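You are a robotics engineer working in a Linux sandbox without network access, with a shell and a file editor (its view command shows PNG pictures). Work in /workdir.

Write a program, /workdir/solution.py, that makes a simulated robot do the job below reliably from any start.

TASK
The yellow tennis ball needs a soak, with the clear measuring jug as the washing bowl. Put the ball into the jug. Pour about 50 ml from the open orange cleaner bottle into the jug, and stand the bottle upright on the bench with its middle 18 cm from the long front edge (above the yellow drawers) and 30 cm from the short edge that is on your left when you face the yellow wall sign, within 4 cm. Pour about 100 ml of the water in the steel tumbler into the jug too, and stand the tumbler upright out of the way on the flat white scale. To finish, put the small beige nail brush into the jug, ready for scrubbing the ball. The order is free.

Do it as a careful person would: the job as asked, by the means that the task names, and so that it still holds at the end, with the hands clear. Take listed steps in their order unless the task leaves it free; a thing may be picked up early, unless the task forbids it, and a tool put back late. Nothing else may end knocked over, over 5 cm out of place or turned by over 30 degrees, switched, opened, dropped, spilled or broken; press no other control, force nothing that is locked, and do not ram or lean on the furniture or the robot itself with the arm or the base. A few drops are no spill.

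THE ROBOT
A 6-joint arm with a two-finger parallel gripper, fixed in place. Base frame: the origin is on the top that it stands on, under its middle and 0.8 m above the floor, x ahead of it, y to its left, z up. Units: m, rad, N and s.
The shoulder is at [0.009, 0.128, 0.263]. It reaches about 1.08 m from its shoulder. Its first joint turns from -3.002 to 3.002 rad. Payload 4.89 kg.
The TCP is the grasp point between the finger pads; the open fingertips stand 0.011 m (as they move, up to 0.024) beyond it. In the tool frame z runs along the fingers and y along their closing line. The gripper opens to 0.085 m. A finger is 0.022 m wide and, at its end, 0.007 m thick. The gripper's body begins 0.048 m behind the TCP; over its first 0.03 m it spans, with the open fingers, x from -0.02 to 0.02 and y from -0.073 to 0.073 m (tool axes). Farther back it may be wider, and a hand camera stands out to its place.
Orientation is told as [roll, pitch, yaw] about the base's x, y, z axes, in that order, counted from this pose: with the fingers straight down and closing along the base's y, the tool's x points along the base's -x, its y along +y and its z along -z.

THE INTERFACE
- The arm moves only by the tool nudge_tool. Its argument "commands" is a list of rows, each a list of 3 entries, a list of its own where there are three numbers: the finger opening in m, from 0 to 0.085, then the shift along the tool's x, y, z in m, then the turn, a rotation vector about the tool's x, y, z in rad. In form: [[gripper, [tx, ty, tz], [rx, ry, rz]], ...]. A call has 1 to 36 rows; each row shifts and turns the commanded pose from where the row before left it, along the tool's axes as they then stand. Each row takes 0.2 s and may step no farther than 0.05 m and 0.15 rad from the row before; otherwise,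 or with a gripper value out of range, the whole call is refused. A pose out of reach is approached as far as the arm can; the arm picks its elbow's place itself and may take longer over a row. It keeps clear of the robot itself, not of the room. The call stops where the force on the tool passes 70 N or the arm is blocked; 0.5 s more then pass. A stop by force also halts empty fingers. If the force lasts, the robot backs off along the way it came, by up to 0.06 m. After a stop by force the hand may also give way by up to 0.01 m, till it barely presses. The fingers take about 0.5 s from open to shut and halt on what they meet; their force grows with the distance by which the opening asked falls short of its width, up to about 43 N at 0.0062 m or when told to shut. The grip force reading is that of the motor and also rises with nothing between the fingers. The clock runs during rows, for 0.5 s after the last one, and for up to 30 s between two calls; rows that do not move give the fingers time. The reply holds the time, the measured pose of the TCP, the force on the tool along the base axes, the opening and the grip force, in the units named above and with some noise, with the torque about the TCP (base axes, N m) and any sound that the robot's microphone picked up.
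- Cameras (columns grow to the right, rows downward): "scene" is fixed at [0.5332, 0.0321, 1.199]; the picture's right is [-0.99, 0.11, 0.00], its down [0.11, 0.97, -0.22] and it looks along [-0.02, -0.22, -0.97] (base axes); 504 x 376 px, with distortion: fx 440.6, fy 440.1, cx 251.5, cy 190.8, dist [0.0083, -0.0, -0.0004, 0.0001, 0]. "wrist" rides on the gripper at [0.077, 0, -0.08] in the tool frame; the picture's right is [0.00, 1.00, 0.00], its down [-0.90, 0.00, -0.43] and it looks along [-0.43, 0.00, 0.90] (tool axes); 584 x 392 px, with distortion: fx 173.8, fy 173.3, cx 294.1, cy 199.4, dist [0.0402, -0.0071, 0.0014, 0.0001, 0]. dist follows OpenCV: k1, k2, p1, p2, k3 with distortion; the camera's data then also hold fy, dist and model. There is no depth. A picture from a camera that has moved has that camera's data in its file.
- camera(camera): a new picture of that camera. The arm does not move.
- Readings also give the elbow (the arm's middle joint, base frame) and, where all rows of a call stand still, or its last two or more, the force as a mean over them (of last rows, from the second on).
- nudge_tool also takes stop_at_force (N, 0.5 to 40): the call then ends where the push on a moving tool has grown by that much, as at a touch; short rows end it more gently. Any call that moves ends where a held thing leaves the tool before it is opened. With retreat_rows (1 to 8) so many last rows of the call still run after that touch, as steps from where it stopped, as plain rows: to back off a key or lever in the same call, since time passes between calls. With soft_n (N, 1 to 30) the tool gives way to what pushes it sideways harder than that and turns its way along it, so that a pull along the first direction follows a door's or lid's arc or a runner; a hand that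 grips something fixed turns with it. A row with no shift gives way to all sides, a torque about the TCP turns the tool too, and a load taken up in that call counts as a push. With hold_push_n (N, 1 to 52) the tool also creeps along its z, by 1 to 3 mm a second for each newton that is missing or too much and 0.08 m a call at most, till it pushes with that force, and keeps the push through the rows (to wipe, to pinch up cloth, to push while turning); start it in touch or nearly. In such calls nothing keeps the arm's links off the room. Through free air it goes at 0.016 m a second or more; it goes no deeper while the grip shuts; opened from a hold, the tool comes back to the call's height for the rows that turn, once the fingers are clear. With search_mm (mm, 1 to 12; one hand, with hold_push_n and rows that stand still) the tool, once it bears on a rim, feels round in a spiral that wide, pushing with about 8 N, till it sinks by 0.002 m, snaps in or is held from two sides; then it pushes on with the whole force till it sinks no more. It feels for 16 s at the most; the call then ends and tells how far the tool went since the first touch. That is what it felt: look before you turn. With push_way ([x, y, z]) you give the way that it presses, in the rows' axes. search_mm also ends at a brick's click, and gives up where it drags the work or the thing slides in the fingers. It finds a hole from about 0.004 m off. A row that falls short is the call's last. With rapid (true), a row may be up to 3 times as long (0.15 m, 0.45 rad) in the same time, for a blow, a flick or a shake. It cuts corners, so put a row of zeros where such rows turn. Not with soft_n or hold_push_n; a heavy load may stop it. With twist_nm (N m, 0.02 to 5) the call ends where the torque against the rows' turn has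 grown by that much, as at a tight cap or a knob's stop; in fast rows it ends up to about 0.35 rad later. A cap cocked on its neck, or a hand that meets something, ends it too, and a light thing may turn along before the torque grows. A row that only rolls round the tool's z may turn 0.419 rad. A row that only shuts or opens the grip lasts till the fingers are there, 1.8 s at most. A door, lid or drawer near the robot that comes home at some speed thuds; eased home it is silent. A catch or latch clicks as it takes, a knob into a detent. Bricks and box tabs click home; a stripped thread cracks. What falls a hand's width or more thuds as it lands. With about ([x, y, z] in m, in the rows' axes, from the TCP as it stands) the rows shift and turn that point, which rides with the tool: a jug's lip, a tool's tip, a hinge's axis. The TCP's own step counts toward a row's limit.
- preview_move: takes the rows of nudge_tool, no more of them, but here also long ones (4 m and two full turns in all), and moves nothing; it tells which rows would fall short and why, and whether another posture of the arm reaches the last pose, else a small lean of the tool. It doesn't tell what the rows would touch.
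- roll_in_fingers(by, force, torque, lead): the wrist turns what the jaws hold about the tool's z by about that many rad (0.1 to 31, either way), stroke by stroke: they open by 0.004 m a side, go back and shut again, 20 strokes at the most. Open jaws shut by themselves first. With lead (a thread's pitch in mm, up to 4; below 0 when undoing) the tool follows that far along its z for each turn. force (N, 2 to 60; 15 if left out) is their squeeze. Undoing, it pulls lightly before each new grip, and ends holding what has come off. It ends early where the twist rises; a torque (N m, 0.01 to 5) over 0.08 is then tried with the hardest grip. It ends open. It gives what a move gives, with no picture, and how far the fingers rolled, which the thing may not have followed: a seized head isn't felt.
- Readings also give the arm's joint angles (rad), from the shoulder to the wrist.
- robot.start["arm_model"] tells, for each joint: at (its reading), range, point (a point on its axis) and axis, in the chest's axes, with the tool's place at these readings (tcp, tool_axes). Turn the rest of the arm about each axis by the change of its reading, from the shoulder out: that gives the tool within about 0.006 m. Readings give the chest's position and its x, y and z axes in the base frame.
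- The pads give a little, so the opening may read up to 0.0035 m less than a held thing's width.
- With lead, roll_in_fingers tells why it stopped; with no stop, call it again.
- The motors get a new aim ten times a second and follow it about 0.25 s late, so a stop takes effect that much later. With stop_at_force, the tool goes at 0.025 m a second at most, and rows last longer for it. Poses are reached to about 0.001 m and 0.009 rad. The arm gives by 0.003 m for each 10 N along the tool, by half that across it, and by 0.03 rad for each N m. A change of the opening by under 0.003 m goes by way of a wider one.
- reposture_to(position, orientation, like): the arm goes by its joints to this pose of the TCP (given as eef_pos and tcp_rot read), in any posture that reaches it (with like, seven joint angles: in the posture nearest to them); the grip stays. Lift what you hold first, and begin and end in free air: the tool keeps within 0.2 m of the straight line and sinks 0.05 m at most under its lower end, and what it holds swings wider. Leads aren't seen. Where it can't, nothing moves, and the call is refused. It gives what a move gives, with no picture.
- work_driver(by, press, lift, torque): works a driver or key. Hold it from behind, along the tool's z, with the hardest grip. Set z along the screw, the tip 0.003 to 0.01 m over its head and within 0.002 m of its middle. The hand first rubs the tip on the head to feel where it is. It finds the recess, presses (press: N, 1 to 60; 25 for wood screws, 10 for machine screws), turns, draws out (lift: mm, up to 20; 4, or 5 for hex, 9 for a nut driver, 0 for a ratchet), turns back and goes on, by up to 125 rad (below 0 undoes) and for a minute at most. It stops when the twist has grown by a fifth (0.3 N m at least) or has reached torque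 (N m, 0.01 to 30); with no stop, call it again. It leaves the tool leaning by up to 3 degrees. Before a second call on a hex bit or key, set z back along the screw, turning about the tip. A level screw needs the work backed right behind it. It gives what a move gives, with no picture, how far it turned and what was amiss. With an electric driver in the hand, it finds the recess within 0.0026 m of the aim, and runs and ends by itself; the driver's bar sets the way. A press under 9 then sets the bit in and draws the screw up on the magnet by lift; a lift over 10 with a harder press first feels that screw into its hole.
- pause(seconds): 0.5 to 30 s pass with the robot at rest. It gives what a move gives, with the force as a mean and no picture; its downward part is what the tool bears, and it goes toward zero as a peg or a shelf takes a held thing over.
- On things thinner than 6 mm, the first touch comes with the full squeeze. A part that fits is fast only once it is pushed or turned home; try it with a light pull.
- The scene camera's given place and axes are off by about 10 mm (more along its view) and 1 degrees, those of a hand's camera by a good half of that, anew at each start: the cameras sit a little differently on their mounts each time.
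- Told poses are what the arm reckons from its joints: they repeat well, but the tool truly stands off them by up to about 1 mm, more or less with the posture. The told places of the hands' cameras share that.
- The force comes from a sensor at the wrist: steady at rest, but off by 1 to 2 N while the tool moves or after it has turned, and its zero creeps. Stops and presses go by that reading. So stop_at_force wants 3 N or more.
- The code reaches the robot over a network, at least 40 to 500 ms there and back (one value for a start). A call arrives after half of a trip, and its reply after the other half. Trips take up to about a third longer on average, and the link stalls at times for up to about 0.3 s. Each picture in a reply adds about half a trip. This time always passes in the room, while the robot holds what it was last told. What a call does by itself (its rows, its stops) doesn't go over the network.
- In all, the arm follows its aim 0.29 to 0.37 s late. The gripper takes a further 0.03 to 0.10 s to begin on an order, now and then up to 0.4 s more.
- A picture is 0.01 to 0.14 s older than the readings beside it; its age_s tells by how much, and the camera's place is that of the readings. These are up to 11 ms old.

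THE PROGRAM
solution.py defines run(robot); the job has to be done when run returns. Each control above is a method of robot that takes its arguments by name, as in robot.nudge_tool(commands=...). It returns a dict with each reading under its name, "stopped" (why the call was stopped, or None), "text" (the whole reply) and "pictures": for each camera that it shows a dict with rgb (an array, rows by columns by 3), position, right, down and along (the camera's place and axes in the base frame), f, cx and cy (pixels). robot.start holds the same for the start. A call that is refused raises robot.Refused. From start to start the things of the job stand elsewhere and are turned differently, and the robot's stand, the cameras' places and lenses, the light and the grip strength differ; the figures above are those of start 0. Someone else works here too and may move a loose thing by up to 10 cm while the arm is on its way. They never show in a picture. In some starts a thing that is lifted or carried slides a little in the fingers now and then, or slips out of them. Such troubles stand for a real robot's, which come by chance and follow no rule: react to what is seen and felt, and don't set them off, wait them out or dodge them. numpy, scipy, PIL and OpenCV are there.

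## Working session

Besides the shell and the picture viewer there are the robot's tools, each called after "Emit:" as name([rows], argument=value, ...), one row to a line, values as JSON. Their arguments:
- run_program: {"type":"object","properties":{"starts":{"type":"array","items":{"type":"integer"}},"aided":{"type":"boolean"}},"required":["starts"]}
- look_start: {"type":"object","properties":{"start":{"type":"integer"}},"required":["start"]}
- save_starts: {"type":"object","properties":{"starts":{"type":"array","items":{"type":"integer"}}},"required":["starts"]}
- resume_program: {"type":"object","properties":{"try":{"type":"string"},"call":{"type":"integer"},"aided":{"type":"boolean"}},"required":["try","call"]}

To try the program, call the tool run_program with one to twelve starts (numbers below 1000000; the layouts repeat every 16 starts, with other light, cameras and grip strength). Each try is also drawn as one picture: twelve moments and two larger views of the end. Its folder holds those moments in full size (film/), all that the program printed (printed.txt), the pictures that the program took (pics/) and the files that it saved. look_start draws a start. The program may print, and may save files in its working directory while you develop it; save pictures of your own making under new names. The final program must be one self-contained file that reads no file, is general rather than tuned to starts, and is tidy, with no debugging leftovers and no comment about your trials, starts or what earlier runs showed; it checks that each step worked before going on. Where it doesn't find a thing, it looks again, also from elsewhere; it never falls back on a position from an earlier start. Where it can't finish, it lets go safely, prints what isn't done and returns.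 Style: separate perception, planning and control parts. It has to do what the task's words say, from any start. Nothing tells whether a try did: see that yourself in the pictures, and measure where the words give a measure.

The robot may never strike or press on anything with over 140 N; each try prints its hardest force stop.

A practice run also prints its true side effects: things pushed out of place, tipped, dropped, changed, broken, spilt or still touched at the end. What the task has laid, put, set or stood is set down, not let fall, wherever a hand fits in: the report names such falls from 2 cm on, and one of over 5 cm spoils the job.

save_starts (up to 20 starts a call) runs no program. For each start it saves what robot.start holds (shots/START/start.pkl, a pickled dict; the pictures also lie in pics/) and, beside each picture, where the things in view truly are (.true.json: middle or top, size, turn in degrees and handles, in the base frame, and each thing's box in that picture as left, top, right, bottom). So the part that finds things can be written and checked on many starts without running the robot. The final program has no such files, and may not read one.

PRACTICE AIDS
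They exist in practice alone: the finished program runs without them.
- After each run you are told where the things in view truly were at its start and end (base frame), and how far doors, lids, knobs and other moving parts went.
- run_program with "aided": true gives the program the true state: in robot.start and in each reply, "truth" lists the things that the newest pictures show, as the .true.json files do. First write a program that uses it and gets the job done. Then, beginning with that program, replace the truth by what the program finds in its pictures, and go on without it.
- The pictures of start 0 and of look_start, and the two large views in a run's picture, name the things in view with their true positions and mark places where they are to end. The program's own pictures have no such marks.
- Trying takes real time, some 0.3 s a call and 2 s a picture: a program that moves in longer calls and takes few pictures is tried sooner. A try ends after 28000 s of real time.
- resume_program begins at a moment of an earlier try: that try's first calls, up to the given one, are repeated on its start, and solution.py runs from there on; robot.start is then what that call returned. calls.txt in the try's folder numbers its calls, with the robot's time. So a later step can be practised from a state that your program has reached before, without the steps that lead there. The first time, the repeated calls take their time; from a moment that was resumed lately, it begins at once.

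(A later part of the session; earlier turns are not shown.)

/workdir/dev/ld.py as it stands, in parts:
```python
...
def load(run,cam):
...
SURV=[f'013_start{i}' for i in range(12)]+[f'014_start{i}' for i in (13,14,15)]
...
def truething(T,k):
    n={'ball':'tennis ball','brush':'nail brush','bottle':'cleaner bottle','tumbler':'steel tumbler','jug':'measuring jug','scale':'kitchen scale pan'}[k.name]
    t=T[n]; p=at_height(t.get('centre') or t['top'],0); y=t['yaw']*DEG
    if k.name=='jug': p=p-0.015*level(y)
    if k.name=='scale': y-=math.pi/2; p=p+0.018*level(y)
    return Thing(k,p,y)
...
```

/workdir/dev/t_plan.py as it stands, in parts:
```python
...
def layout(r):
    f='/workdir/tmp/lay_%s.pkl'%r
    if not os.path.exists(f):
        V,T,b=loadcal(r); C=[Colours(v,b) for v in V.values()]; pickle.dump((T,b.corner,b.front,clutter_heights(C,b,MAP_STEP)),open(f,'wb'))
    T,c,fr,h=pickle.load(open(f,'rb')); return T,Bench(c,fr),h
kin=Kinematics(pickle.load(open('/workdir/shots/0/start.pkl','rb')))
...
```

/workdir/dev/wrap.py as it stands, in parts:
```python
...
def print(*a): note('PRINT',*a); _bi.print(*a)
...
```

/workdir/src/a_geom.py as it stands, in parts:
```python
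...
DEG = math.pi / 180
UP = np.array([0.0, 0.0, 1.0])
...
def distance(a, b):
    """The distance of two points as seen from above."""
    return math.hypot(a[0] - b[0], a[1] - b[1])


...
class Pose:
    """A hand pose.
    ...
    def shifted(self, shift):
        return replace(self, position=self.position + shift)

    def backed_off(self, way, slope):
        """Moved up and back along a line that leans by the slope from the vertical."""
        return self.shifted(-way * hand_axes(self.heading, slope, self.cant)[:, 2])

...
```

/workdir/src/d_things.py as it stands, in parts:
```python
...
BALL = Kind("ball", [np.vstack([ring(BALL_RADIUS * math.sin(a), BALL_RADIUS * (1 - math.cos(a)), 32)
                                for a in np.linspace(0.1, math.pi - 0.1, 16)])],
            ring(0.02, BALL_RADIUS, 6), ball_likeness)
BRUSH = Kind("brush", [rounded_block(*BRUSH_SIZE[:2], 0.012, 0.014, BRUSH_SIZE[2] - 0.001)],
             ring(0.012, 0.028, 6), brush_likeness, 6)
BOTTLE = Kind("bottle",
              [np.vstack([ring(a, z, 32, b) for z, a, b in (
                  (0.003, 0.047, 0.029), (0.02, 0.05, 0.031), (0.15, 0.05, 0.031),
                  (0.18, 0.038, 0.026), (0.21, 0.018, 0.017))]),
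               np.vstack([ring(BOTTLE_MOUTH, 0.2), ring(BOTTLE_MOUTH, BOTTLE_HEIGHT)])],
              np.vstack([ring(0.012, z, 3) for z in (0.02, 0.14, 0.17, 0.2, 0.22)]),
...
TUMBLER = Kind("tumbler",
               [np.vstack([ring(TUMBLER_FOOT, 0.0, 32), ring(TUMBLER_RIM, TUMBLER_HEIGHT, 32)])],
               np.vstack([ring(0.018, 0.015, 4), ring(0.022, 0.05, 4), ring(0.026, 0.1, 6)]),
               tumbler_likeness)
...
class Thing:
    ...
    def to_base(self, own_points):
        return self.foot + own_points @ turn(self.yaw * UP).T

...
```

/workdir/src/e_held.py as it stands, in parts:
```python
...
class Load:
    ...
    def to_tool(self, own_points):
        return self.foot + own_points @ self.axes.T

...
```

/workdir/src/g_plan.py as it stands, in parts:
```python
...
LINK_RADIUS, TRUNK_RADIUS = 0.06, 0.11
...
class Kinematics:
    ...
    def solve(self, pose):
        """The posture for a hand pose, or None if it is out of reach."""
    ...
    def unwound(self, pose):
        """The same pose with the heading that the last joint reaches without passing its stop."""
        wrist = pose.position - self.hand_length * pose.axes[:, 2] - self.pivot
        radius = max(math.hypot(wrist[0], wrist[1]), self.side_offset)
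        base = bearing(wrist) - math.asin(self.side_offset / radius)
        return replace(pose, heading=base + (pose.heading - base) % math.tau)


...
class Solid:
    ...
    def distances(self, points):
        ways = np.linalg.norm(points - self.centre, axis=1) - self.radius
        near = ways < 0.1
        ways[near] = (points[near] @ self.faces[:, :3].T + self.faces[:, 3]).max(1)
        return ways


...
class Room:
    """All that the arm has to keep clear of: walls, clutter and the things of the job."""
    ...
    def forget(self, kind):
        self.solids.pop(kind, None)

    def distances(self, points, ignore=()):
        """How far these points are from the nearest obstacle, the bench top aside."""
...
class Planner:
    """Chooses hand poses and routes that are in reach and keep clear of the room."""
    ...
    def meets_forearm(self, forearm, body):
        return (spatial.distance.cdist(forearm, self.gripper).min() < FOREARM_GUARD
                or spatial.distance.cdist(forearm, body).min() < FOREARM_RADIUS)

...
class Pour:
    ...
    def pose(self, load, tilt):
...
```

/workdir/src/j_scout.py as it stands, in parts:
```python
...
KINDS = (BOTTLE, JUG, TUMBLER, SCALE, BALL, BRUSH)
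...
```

```bash
cd /workdir; cat dev/t_br.py dev/t_mc.py dev/ld.py dev/rep.sh dev/weigh.py dev/xw.py dev/wrap.py
```

```text
exec(open('/workdir/dev/t_plan.py').read().split("if __name__")[0])
T,b,h=layout(SURV[int(sys.argv[1])]); th={k:truething(T,k) for k in KINDS}; room=Room(b,h,th.values())
for k in (BOTTLE,TUMBLER,BALL): room.forget(k)
P=Planner(kin,room); now=Pose(np.array([.3,0,.45]),math.pi,0.4); print(kin.pivot,kin.side_offset,kin.hand_length,kin.wrist_link)
for y in (.1,.05,0,-.05,-.1):
    row=[]
    for x in (.17,.2,.23,.26):
        s=''
        for yaw in range(0,180,30):
            t=Thing(BRUSH,np.array([x,y,0]),yaw*DEG)
            if room.distances(surface_points(t.hulls()),[BRUSH]).min()<0.002: s+='  x'; continue
            try: g,ap=P.grasp(t,now); s+='%3.0f'%min(99,1e3*P.clearance([g]+[g.shifted(a) for a in ap],P.body(.056),[BRUSH]))
            except Failure: s+='  F'
        row.append(s)
    print('%5.2f'%y,' |'.join(row),flush=True)
exec(open('/workdir/dev/t_plan.py').read().split("if __name__")[0])
def case(seed):
    global P,now
    rng=np.random.default_rng(seed); r=SURV[seed%len(SURV)]
    T,b,h=layout(r); th={k:truething(T,k) for k in KINDS}; room=Room(b,h,th.values())
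    mk=[BOTTLE,BOTTLE,TUMBLER,JUG,JUG,BALL,BRUSH,BRUSH][rng.integers(8)]
    for _ in range(200):
        t=replace(th[mk],foot=th[mk].foot+rng.uniform(.04,.1)*level(rng.uniform(0,7)),yaw=th[mk].yaw+rng.uniform(-.5,.5))
        pts=surface_points(t.hulls()); 
        if room.distances(pts,[mk]).min()>.02 and b.from_front(pts).min()>.01: break
    th[mk]=t; room.note(t)
    P=Planner(kin,room); now=Pose(np.array([.3,0,.45]),math.pi,0.4); s='%d %s moved %s to %s'%(seed,r[-2:],mk.name,t.foot[:2].round(2)); low=[]
    try:
      for k,dose in ((BOTTLE,CLEANER),(TUMBLER,WATER),(BALL,0),(BRUSH,0)):
        t=th[k]; g,ap=P.grasp(t,now); body=P.body(GRIPS[k].opening); c=P.clearance([g]+[g.shifted(x) for x in ap],body,[k]); go(g.shifted(ap[0]),body)
        if c<.006: low.append('grasp %s %.0f'%(k.name,c*1e3))
        if k is BOTTLE and abs(g.lean/DEG-58)>1: low.append('lean %.0f'%(g.lean/DEG))
        L=Load.taken(t,g); room.forget(k); now=g.shifted(.17*UP); body=P.body(.06,L)
        if dose:
            p=Pour.plan(P,dose,L,th[JUG],now); z=go(p.pose(L,0),body); pl=b.point(.3,.18) if k is BOTTLE else th[SCALE].to_base(SCALE_PAN)
            c=P.clearance([p.pose(L,x) for x in np.linspace(0,dose.tilts[1],7)*DEG],body,[JUG])
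            if c<.006: low.append('pour %s %.0f'%(k.name,c*1e3))
            d,cl=P.set_down(L,pl,now,None if k is BOTTLE else SCALE); z2=go(d.shifted(.17*UP),body); now=d.shifted(cl); room.note(Thing(k,pl,d.heading))
            c=P.clearance([d],P.body(.085,L),[SCALE])
            if c<.006: low.append('set %s %.0f'%(k.name,c*1e3))
        else:
            d=P.release(L,th[JUG],now); z=go(d.shifted(.12*UP),body)
    except Failure as e: low.append('FAIL %s (%s)'%(e,k.name))
    print(s,*low,sep=' | ',flush=True) if low else print('ok',flush=True)
if __name__=='__main__':
    for seed in (range(int(sys.argv[1]),int(sys.argv[2])) if len(sys.argv)==3 else map(int,sys.argv[2:])): case(seed)
import sys,pickle,glob,json,time
from PIL import Image
for _f in sorted(glob.glob('/workdir/src/[a-y]_*.py')): exec(compile(open(_f).read(),_f,'exec'))
def rpy(r): return Rotation.from_euler('xyz',r).as_matrix()@np.diag([-1.,1,-1])
def mkcam(r):
    x=pickle.load(open(f'/workdir/runs/{r}/log.pkl','rb'))[0][2]; rd=x['reading']
    cam=Camera(x['pictures']['wrist'],np.array(rd['eef_pos']),rpy(rd['tcp_rot'])); C=pickle.load(open(f'/workdir/runs/{r}/cal.pkl','rb')); cam.mount_error=C[0]; return cam,C
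def mkview(pic,cam,rd): return View(pic,cam,rd['gripper_width'])
def load(run,cam):
    V={}; T={}
    for tag,c,r in pickle.load(open(f'/workdir/runs/{run}/log.pkl','rb')):
        for t in r.get('truth') or []: T.setdefault(t['name'],t)
        if c=='wrist':
            v=mkview(r['pictures'][c],cam,r.get('reading')); v.truth={t['name']:t for t in r.get('truth') or []}; v.reading=r.get('reading'); v.tag=tag
            k=tag
            while k in V: k+="'"
            V[k]=v
    return V,T,cam
def save(ims,cols=3,scale=1,out='/workdir/tmp/a.png',names=None):
    L=[]
    for k,i in enumerate(ims):
        i=np.clip(i,0,255).astype(np.uint8)
        if i.ndim==2: i=np.dstack([i]*3)
        if scale!=1: i=cv2.resize(i,None,fx=scale,fy=scale,interpolation=cv2.INTER_AREA if scale<1 else cv2.INTER_CUBIC)
        i=np.ascontiguousarray(i)
        if names: cv2.putText(i,str(names[k]),(4,14),0,0.5,(255,255,0))
        L.append(i)
    h=max(i.shape[0] for i in L); w=max(i.shape[1] for i in L)
    W=np.zeros((h*(-(-len(L)//cols)),w*cols,3),np.uint8)
    for k,i in enumerate(L): W[(k//cols)*h:(k//cols)*h+i.shape[0],(k%cols)*w:(k%cols)*w+i.shape[1]]=i
    Image.fromarray(W).save(out)
SURV=[f'013_start{i}' for i in range(12)]+[f'014_start{i}' for i in (13,14,15)]
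def benchframe(T):
    b=T['cleaning bench top']; yaw=(b['yaw']-90)*DEG; return at_height(b['top'],0),level(yaw),level(yaw+math.pi/2)
def loadcal(r):
    V,T,cam=load(r); C=pickle.load(open('/workdir/tmp/cal.pkl','rb'))[r]; cam.mount_error=C[0]; b=Bench(C[1],C[2])
    for v in V.values(): v.update()
    return V,T,b
def truething(T,k):
    n={'ball':'tennis ball','brush':'nail brush','bottle':'cleaner bottle','tumbler':'steel tumbler','jug':'measuring jug','scale':'kitchen scale pan'}[k.name]
    t=T[n]; p=at_height(t.get('centre') or t['top'],0); y=t['yaw']*DEG
    if k.name=='jug': p=p-0.015*level(y)
    if k.name=='scale': y-=math.pi/2; p=p+0.018*level(y)
    return Thing(k,p,y)
def loadrun(r):
    cam,C=mkcam(r)
    V,T,_=load(r,cam); return V,T,Bench(C[1],C[2])
def draw(im,px,col=(0,255,0),s=1):
    for p in np.atleast_2d(px):
        q=np.round((p+0.5)*s-0.5).astype(int)
        if 0<=q[0]<im.shape[1] and 0<=q[1]<im.shape[0]: im[q[1],q[0]]=col
    return im
def big(im,s): return cv2.resize(np.asarray(im,np.float32),None,fx=s,fy=s,interpolation=cv2.INTER_CUBIC)
KN={k.name:k for k in KINDS}
def loadlog(r):
    """list of views by picture number, with the load the program believed in"""
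    cam,C=mkcam(r); V=[]
    for tag,c,x in pickle.load(open(f'/workdir/runs/{r}/log.pkl','rb')):
        v=mkview(x['pictures'][c],cam,x['reading']); v.truth={t['name']:t for t in x.get('truth') or []}; v.reading=x['reading']; v.tag=tag
        v.load=x.get('load') and Load(KN[x['load'][0]],*x['load'][1:])
        if v.load: v.clear&=v.uncovered(v.load.hulls(),10)
        V.append(v)
    return V,Bench(C[1],C[2])
def trueload(v,kind):
    n={'bottle':'cleaner bottle','tumbler':'steel tumbler','ball':'tennis ball','brush':'nail brush'}[kind.name]; t=v.truth.get(n)
    return t and {k:t[k] for k in ('centre','tilt','yaw')}
#!/bin/sh
cd /workdir; python3 dev/disp.py "$@"; for s in "$@"; do echo == $s; grep -E "ACCOUNT|PRINT|STOPPED|heard|out of reach|LOST|Traceback" runs/$s/notes.txt | grep -v -E "PRINT (Poured|The job)" | cut -c1-140; done


def _weigh(job):
    """dev only: the bottle on the scale, and a picture of the display"""
    sc, hand = job.scout, job.hand
    job.take(BOTTLE)
    home = sc.things[BOTTLE].foot
    job.set_down(sc.where(SCALE).to_base(SCALE_PAN), SCALE)
    d = sc.things[SCALE].to_base(np.array([0.09, 0, 0.018]))
    for v in sc._views([d + 0.36 * UP, d + 0.42 * UP, d + 0.48 * UP] + list(d + ring(.08, .45, 4)), d + ring(0.04, 0, 8)):
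        mark('weigh'); hand.look(); break
    return home


_pour0 = Job.pour
def _pour(self, dose):
    _pour0(self, dose)
    if dose is CLEANER:
        self.persist(_weigh, self)
Job.pour = _pour


import pickle as _pk, traceback as _tb, builtins as _bi, time as _tm
_LOG=[]; _NOTES=[]; _TAG=['']; _LAST=[None]; _CALLS=[0]; _TRUE={}
def _fmt(a):
    if isinstance(a,(float,np.floating)): return '%.3g'%a if abs(a)<100 else '%.0f'%a
    if isinstance(a,np.ndarray): return np.array2string(a,precision=1,suppress_small=True)
    return str(a)
def note(*a): _NOTES.append('%5.1f c%d #%d '%(_LAST[0]['time'] if _LAST[0] else 0,_CALLS[0],len(_LOG)-1)+' '.join(map(_fmt,a)))
def mark(t): _TAG[0]=t
def print(*a): note('PRINT',*a); _bi.print(*a)
class _Spy:
    def __init__(s,r):
        s.r=r; s.start=r.start; s.Refused=r.Refused; s.keep(r.start)
    def keep(s,x):
        _LAST[0]={k:v for k,v in x.items() if k not in('pictures','truth','text')}
        if x.get('stopped'): note('STOPPED' if 'as was asked' not in x['stopped'] else 'touch',x['stopped'][:70],np.array(x['eef_pos'])*1000,np.array(x['wrist_force']))
        for l in x.get('text','').split('\n'):
            if l.startswith(('heard','out of reach')): note(l)
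        return x
    def nudge_tool(s,**k): _CALLS[0]+=1; return s.keep(s.r.nudge_tool(**k))
    def pause(s,**k): _CALLS[0]+=1; return s.keep(s.r.pause(**k))
    def camera(s,camera):
        _CALLS[0]+=1; r=s.r.camera(camera=camera); _LOG.append((_TAG[0] or 'n%d'%len(_LOG),camera,dict(r,reading=_LAST[0],load=_JOB[0].hand.load and (_JOB[0].hand.load.kind.name,_JOB[0].hand.load.foot,_JOB[0].hand.load.axes)))); _TAG[0]=''; return r
_JOB=[]
def _after(cls,name,f):
    old=getattr(cls,name) if not isinstance(cls,dict) else cls[name]
    def new(*a,**k):
        r=old(*a,**k); f(r,*a,**k); return r
    if isinstance(cls,dict): cls[name]=new
    else: setattr(cls,name,new)
_after(Job,'__init__',lambda r,s,robot:_JOB.append(s))
_after(globals(),'find_thing',lambda t,k,c,cells:note('found',k.name,t.foot[:2]*1000,t.yaw/DEG,t.match,len(c)))
_after(globals(),'area_in_jug',lambda a,j,c,l,z:note('area',l.__name__,a*1e4))
_after(Finder,'refine',lambda t,s,t0:len(s.views)==1 and note('watch',t.kind.name,(t.foot-t0.foot)[:2]*1000,(t.yaw-t0.yaw)/DEG,t.match))
_after(Planner,'grasp',lambda r,s,t,now:note('grasp',t.kind.name,r[0].angles/DEG,(r[0].position-t.foot)*1000))
_after(Planner,'set_down',lambda r,s,l,g,now,sup:note('set_down',r[0].angles/DEG,(r[0].to_base(l.foot)-g)*1000,'z',r[0].position[2]*1000))
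_after(Job,'close_in',lambda r,s,*a:note('width',s.hand.width,s.hand.reading['grip_force']))
_after(Job,'let_run',lambda r,s,p,t:note('ran',p.heading/DEG,'aim %.2f got %.2f'%(t/DEG,s.hand.load.tilt(s.hand.axes)/DEG)))
def _tr(r,s,view=None,standing=False):
    L=s.hand.load
    if L: note('track lean %.1f tilt %.1f'%(L.upright_lean/DEG,L.tilt(s.hand.axes)/DEG),-L.foot@L.axes*1000,r,'LOST' if L.slack else '')
    _tr.last=L
_tr.last=None
_after(Job,'track',_tr)
_run=run
def run(robot):
    t0=_tm.process_time()
    try: _run(_Spy(robot))
    except Exception: note(_tb.format_exc()); _bi.print(_tb.format_exc()[-400:])
    finally:
        note('cpu',_tm.process_time()-t0)
        _pk.dump(_LOG,open('log.pkl','wb')); open('notes.txt','w').write('\n'.join(_NOTES)+'\n')
        j=_JOB[0]; b=j.scout.bench
        if b: _pk.dump((j.hand.camera.mount_error,b.corner,b.front)+tuple((t.foot,t.yaw) for t in [j.scout.things.get(SCALE)] if t),open('cal.pkl','wb'))
_after(Account,'before_go',lambda r,s,a:note('ACCOUNT',s.dose.liquid,np.array(a),'full',s.full,'left',s.left))
_after(Account,'after_go',lambda r,s,t,a:note('ACCOUNT',s.dose.liquid,np.array(a),'tilt %.2f'%(t/DEG),'left',s.left,'surplus',s.surplus,'poured',s.poured))
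_after(Job,'feel_down',lambda r,s,p:note('felt',r*1000))
```

```bash
cd /workdir; cat dev/t_plan.py | head -30; cat > dev/t_br2.py <<'E'
exec(open('/workdir/dev/t_plan.py').read().split("if __name__")[0])
T,b,h=layout(SURV[14]); th={k:truething(T,k) for k in KINDS}; room=Room(b,h,th.values())
for k in (BOTTLE,TUMBLER,BALL): room.forget(k)
P=Planner(kin,room)
body=P.body(.056)
def why(pose):
    po=kin.solve(pose)
    if po is None: return 'IK'
    pts=pose.to_base(body)
    tr=spatial.distance.cdist(pts,po.trunk).min()-TRUNK_RADIUS
    fa=P.meets_forearm(pose.to_tool(po.forearm),body)
    return 'tr%.0f %s rm%.0f ln%.0f el%.2f'%(tr*1e3,'FA' if fa else '',room.distances(pts,[BRUSH]).min()*1e3,(room.distances(po.links).min()-LINK_RADIUS)*1e3,po.joints[2])
foot=np.array([.232,-.028,0]); yaw=-95*DEG
for hd in (yaw,yaw+math.pi):
  for lean in (-30,-15,0,15,30,45):
    for cant in (-24,0,24):
        p=kin.unwound(Pose(foot+.032*UP,hd,lean*DEG,cant*DEG))
        print(round(hd/DEG),lean,cant,[why(q) for q in (p,p.backed_off(.14,lean*DEG/3),p.shifted(.17*UP))])
print(kin.pivot,kin.side_offset,kin.hand_length,kin.wrist_link,kin.upper_arm,kin.forearm,kin.ranges)
E
python3 dev/t_br2.py
```

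```text
exec(open('/workdir/dev/ld.py').read())
import os
def layout(r):
    f='/workdir/tmp/lay_%s.pkl'%r
    if not os.path.exists(f):
        V,T,b=loadcal(r); C=[Colours(v,b) for v in V.values()]; pickle.dump((T,b.corner,b.front,clutter_heights(C,b,MAP_STEP)),open(f,'wb'))
    T,c,fr,h=pickle.load(open(f,'rb')); return T,Bench(c,fr),h
kin=Kinematics(pickle.load(open('/workdir/shots/0/start.pkl','rb')))
def go(goal,body):
    global now
    ps=P.route(now,goal,body); now=ps[-1][-1]; return ps[1][0].position[2]
if __name__=='__main__':
  for r in [SURV[int(i)] for i in sys.argv[1:]] or SURV:
    T,b,h=layout(r); t0=time.time()
    th={k:truething(T,k) for k in KINDS}; room=Room(b,h,th.values())
    P=Planner(kin,room); now=Pose(np.array([.3,0,.45]),math.pi,0.4); s=r[-2:]
    try:
      for k,dose in ((BOTTLE,CLEANER),(TUMBLER,WATER),(BALL,0),(BRUSH,0)):
        t=th[k]; g,ap=P.grasp(t,now); body=P.body(GRIPS[k].opening); c=P.clearance([g]+[g.shifted(x) for x in ap],body,[k]); go(g.shifted(ap[0]),body)
        s+=' |%s %3.0f %2.0f %.0f %.0f c%2.0f'%(k.name[:2],g.heading/DEG,g.lean/DEG,g.cant/DEG,distance(g.position,t.foot)*1000,min(c*1000,99)); L=Load.taken(t,g); room.forget(k); now=g.shifted(.17*UP); body=P.body(.06,L)
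        if dose:
            p=Pour.plan(P,dose,L,th[JUG],now); z=go(p.pose(L,0),body); pl=b.point(.3,.18) if k is BOTTLE else th[SCALE].to_base(SCALE_PAN)
            d,cl=P.set_down(L,pl,now,None if k is BOTTLE else SCALE); z2=go(d.shifted(.17*UP),body); s+=' p%3.0f %.2f s%3.0f c%2.0f %.2f'%(p.heading/DEG,z,d.heading/DEG,min(99,1000*P.clearance([d],P.body(.085),[SCALE])),z2); now=d.shifted(cl); room.note(Thing(k,pl,d.heading))
        else:
            d=P.release(L,th[JUG],now); z=go(d.shifted(.12*UP),body); s+=' r%3.0f %.2f'%(d.heading/DEG,z)
    except Failure as e: s+=' FAIL %s'%e
    print(s,'%.0fs'%(time.time()-t0),flush=True)
-95 -30 -24 ['IK', 'tr51  rm24 ln90 el2.43', 'tr-17  rm48 ln101 el2.49']
-95 -30 0 ['IK', 'tr-33  rm22 ln49 el2.66', 'tr-58  rm54 ln68 el2.61']
-95 -30 24 ['IK', 'IK', 'IK']
-95 -15 -24 ['IK', 'tr60  rm62 ln115 el2.47', 'tr-1  rm81 ln114 el2.52']
-95 -15 0 ['IK', 'IK', 'IK']
-95 -15 24 ['IK', 'IK', 'IK']
-95 0 -24 ['IK', 'tr72  rm100 ln137 el2.50', 'tr17  rm84 ln121 el2.54']
-95 0 0 ['IK', 'IK', 'IK']
-95 0 24 ['IK', 'IK', 'IK']
-95 15 -24 ['IK', 'tr76  rm100 ln141 el2.51', 'tr19  rm82 ln122 el2.57']
-95 15 0 ['IK', 'IK', 'IK']
-95 15 24 ['IK', 'IK', 'IK']
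-95 30 -24 ['IK', 'tr75  rm100 ln145 el2.51', 'tr16  rm82 ln117 el2.59']
-95 30 0 ['IK', 'IK', 'IK']
-95 30 24 ['IK', 'IK', 'IK']
-95 45 -24 ['IK', 'tr74  rm100 ln141 el2.48', 'tr13  rm83 ln107 el2.60']
-95 45 0 ['IK', 'IK', 'IK']
-95 45 24 ['IK', 'IK', 'IK']
85 -30 -24 ['IK', 'IK', 'IK']
85 -30 0 ['IK', 'IK', 'IK']
85 -30 24 ['IK', 'tr75  rm100 ln145 el2.51', 'tr16  rm82 ln117 el2.59']
85 -15 -24 ['IK', 'IK', 'IK']
85 -15 0 ['IK', 'IK', 'IK']
85 -15 24 ['IK', 'tr76  rm100 ln141 el2.51', 'tr19  rm82 ln122 el2.57']
85 0 -24 ['IK', 'IK', 'IK']
85 0 0 ['IK', 'IK', 'IK']
85 0 24 ['IK', 'tr73  rm100 ln137 el2.50', 'tr6  rm84 ln121 el2.54']
85 15 -24 ['IK', 'IK', 'IK']
85 15 0 ['IK', 'IK', 'IK']
85 15 24 ['IK', 'tr60  rm100 ln115 el2.47', 'tr-1  rm82 ln114 el2.52']
85 30 -24 ['IK', 'IK', 'IK']
85 30 0 ['IK', 'tr-76  rm62 ln49 el2.66', 'tr-66  rm68 ln68 el2.61']
85 30 24 ['IK', 'tr51  rm78 ln90 el2.43', 'tr-17  rm82 ln101 el2.49']
85 45 -24 ['IK', 'IK', 'tr-97  rm74 ln44 el2.66']
85 45 0 ['IK', 'tr-47  rm34 ln41 el2.58', 'tr-59  rm69 ln55 el2.58']
85 45 24 ['tr20  rm4 ln-41 el2.63', 'tr49  rm50 ln53 el2.38', 'tr-34  rm82 ln83 el2.47']
[0.06   0.     0.2633] 0.13400336000000002 0.2420315300000001 0.09997502999999999 0.4249991057134197 0.39195193467821027 [[-2.88706  2.88706]
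 [-1.57806  1.87477]
 [ 0.4      2.68   ]
 [-1.07192  4.68475]
 [-2.88706  2.88706]
 [-2.97433  2.97433]]
```

```bash
cd /workdir; python3 -c "
import pickle
s=pickle.load(open('shots/0/start.pkl','rb')); print(s['arm_model']['range'])"; grep -n "BRUSH" src/d_things.py src/e_held.py; ls dev; ls runs | tail -20; cat runs/028_start15/notes.txt | tail -40
```

```text
[[-2.96706, 2.96706], [-1.65806, 1.95477], [0.0, 0.0], [0.03491, 2.86234], [-1.15192, 4.76475], [-2.96706, 2.96706], [-3.05433, 3.05433]]
src/d_things.py:8:BRUSH_SIZE = (0.095, 0.036, 0.034)
src/d_things.py:87:BRUSH = Kind("brush", [rounded_block(*BRUSH_SIZE[:2], 0.012, 0.014, BRUSH_SIZE[2] - 0.001)],
base.py
bot.py
cam.py
ctl0.py
disp.py
e1.py
e2.py
e3.py
e4.py
e5.py
e6.py
e7.py
e8.py
e9.py
ed.py
kin.py
ld.py
mont.py
plot.py
rep.sh
s0.py
s1.py
sheet.py
show.py
show2.py
t_b0.py
t_b1.py
t_b2.py
t_b3.py
t_b4.py
t_br.py
t_br2.py
t_dbg.py
t_dbg2.py
t_dbg3.py
t_edge.py
t_fa.py
t_g3.py
t_g4.py
t_g5.py
t_g6.py
t_g7.py
t_g8.py
t_gauge.py
t_gauge2.py
t_map.py
t_mc.py
t_mouth.py
t_plan.py
t_self.py
t_trk.py
t_tum.py
t_tum2.py
t_tum3.py
t_w0.py
t_w1.py
t_watch.py
weigh.py
wrap.py
x1.py
x2.py
x3.py
x4.py
x5.py
x6.py
x7.py
xw.py
024_start1
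024_start12
024_start4
024_start9
025_start12
026_start13
027_start12
027_start13
027_start20
027_start23
027_start27
027_start30
028_start15
028_start17
028_start18
028_start20
028_start21
028_start24
028_start26
028_start9
432.6 c217 #89 width 0.0532 7.4
432.6 c217 #89 track lean 0.0 tilt 0.3 [ 0.  0. 35.] None 
443.1 c221 #90 watch jug [-2.   0.6] 0 0.343
443.1 c221 #90 watch jug [  8.5 -31.7] 0 0.147
447.1 c223 #91 watch jug [-9.6 -3.4] 0 0.159
447.1 c223 #91 watch jug [-0.3 -6.2] 0 0.139
447.1 c223 #91 PRINT Trying again, since the jug does not show where it was.
474.8 c236 #97 found jug [719.  -48.3] 85 0.413 5
478.7 c238 #98 watch jug [ 1.4 -1. ] 0 0.43
478.7 c238 #98 watch jug [-1.5  0.3] 0 0.376
482.7 c240 #99 watch jug [ 0.8 -0.5] 0 0.337
482.7 c240 #99 watch jug [-4.4 -3.9] 0 0.259
496.5 c248 #101 watch jug [-0.1 -1.5] 0 0.389
496.5 c248 #101 watch jug [5.6 2.1] 0 0.099
496.5 c248 #101 area ball_likeness 28.6
496.5 c248 #101 grasp brush [245.8  45.  -12. ] [ 0.   0.  34.4]
503.8 c250 #102 watch brush [ 0.3 -0. ] 0.379 0.664
503.8 c250 #102 watch brush [0.1 0.1] 0.2 0.664
506.3 c252 #103 watch brush [0.6 0. ] 0.341 0.635
506.3 c252 #103 watch brush [0. 0.] -0.007 0.637
508.9 c254 #104 watch brush [0.7 0.7] -0.349 0.671
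508.9 c254 #104 watch brush [0.2 0.6] 0.132 0.681
511.9 c256 #105 watch brush [0.5 0.3] -0.294 0.664
511.9 c256 #105 watch brush [ 1.1 -0.8] -2.58 0.664
516.6 c258 #105 width 0.0376 25.3
516.6 c258 #105 track lean 45.0 tilt 12.3 [-0.  -0.  34.4] None 
522.0 c260 #105 STOPPED stopped in row 9: the held thing left the tool; the commanded pose is  [240.8 -21.2 120.6] [-0.2 -1.4 -0.3]
523.6 c261 #105 PRINT Trying again, since the brush slipped out of the fingers.
536.4 c267 #107 watch jug [-1.3  1. ] 0 0.369
536.4 c267 #107 watch jug [-0.5 -0.7] 0 0.396
536.4 c267 #107 area brush_likeness 0
560.3 c282 #113 found brush [231.  -27.2] 86.1 0.648 5
565.4 c285 #115 watch bottle [-2.2 -0.5] -7.72 0.403
565.4 c285 #115 watch bottle [ 14.4 -13.2] 27 0.402
571.1 c288 #117 watch tumbler [ 0.  -0.2] 0 0.705
571.1 c288 #117 watch tumbler [ 0.  -0.1] 0 0.703
571.1 c288 #117 watch scale [ 0.  -0.2] -0.103 0.779
571.1 c288 #117 watch scale [ 0.2 -0. ] 0.0401 0.779
571.1 c288 #117 PRINT Not done: put the brush in, since there is no room to take the brush.
571.1 c288 #117 cpu 28.5
```

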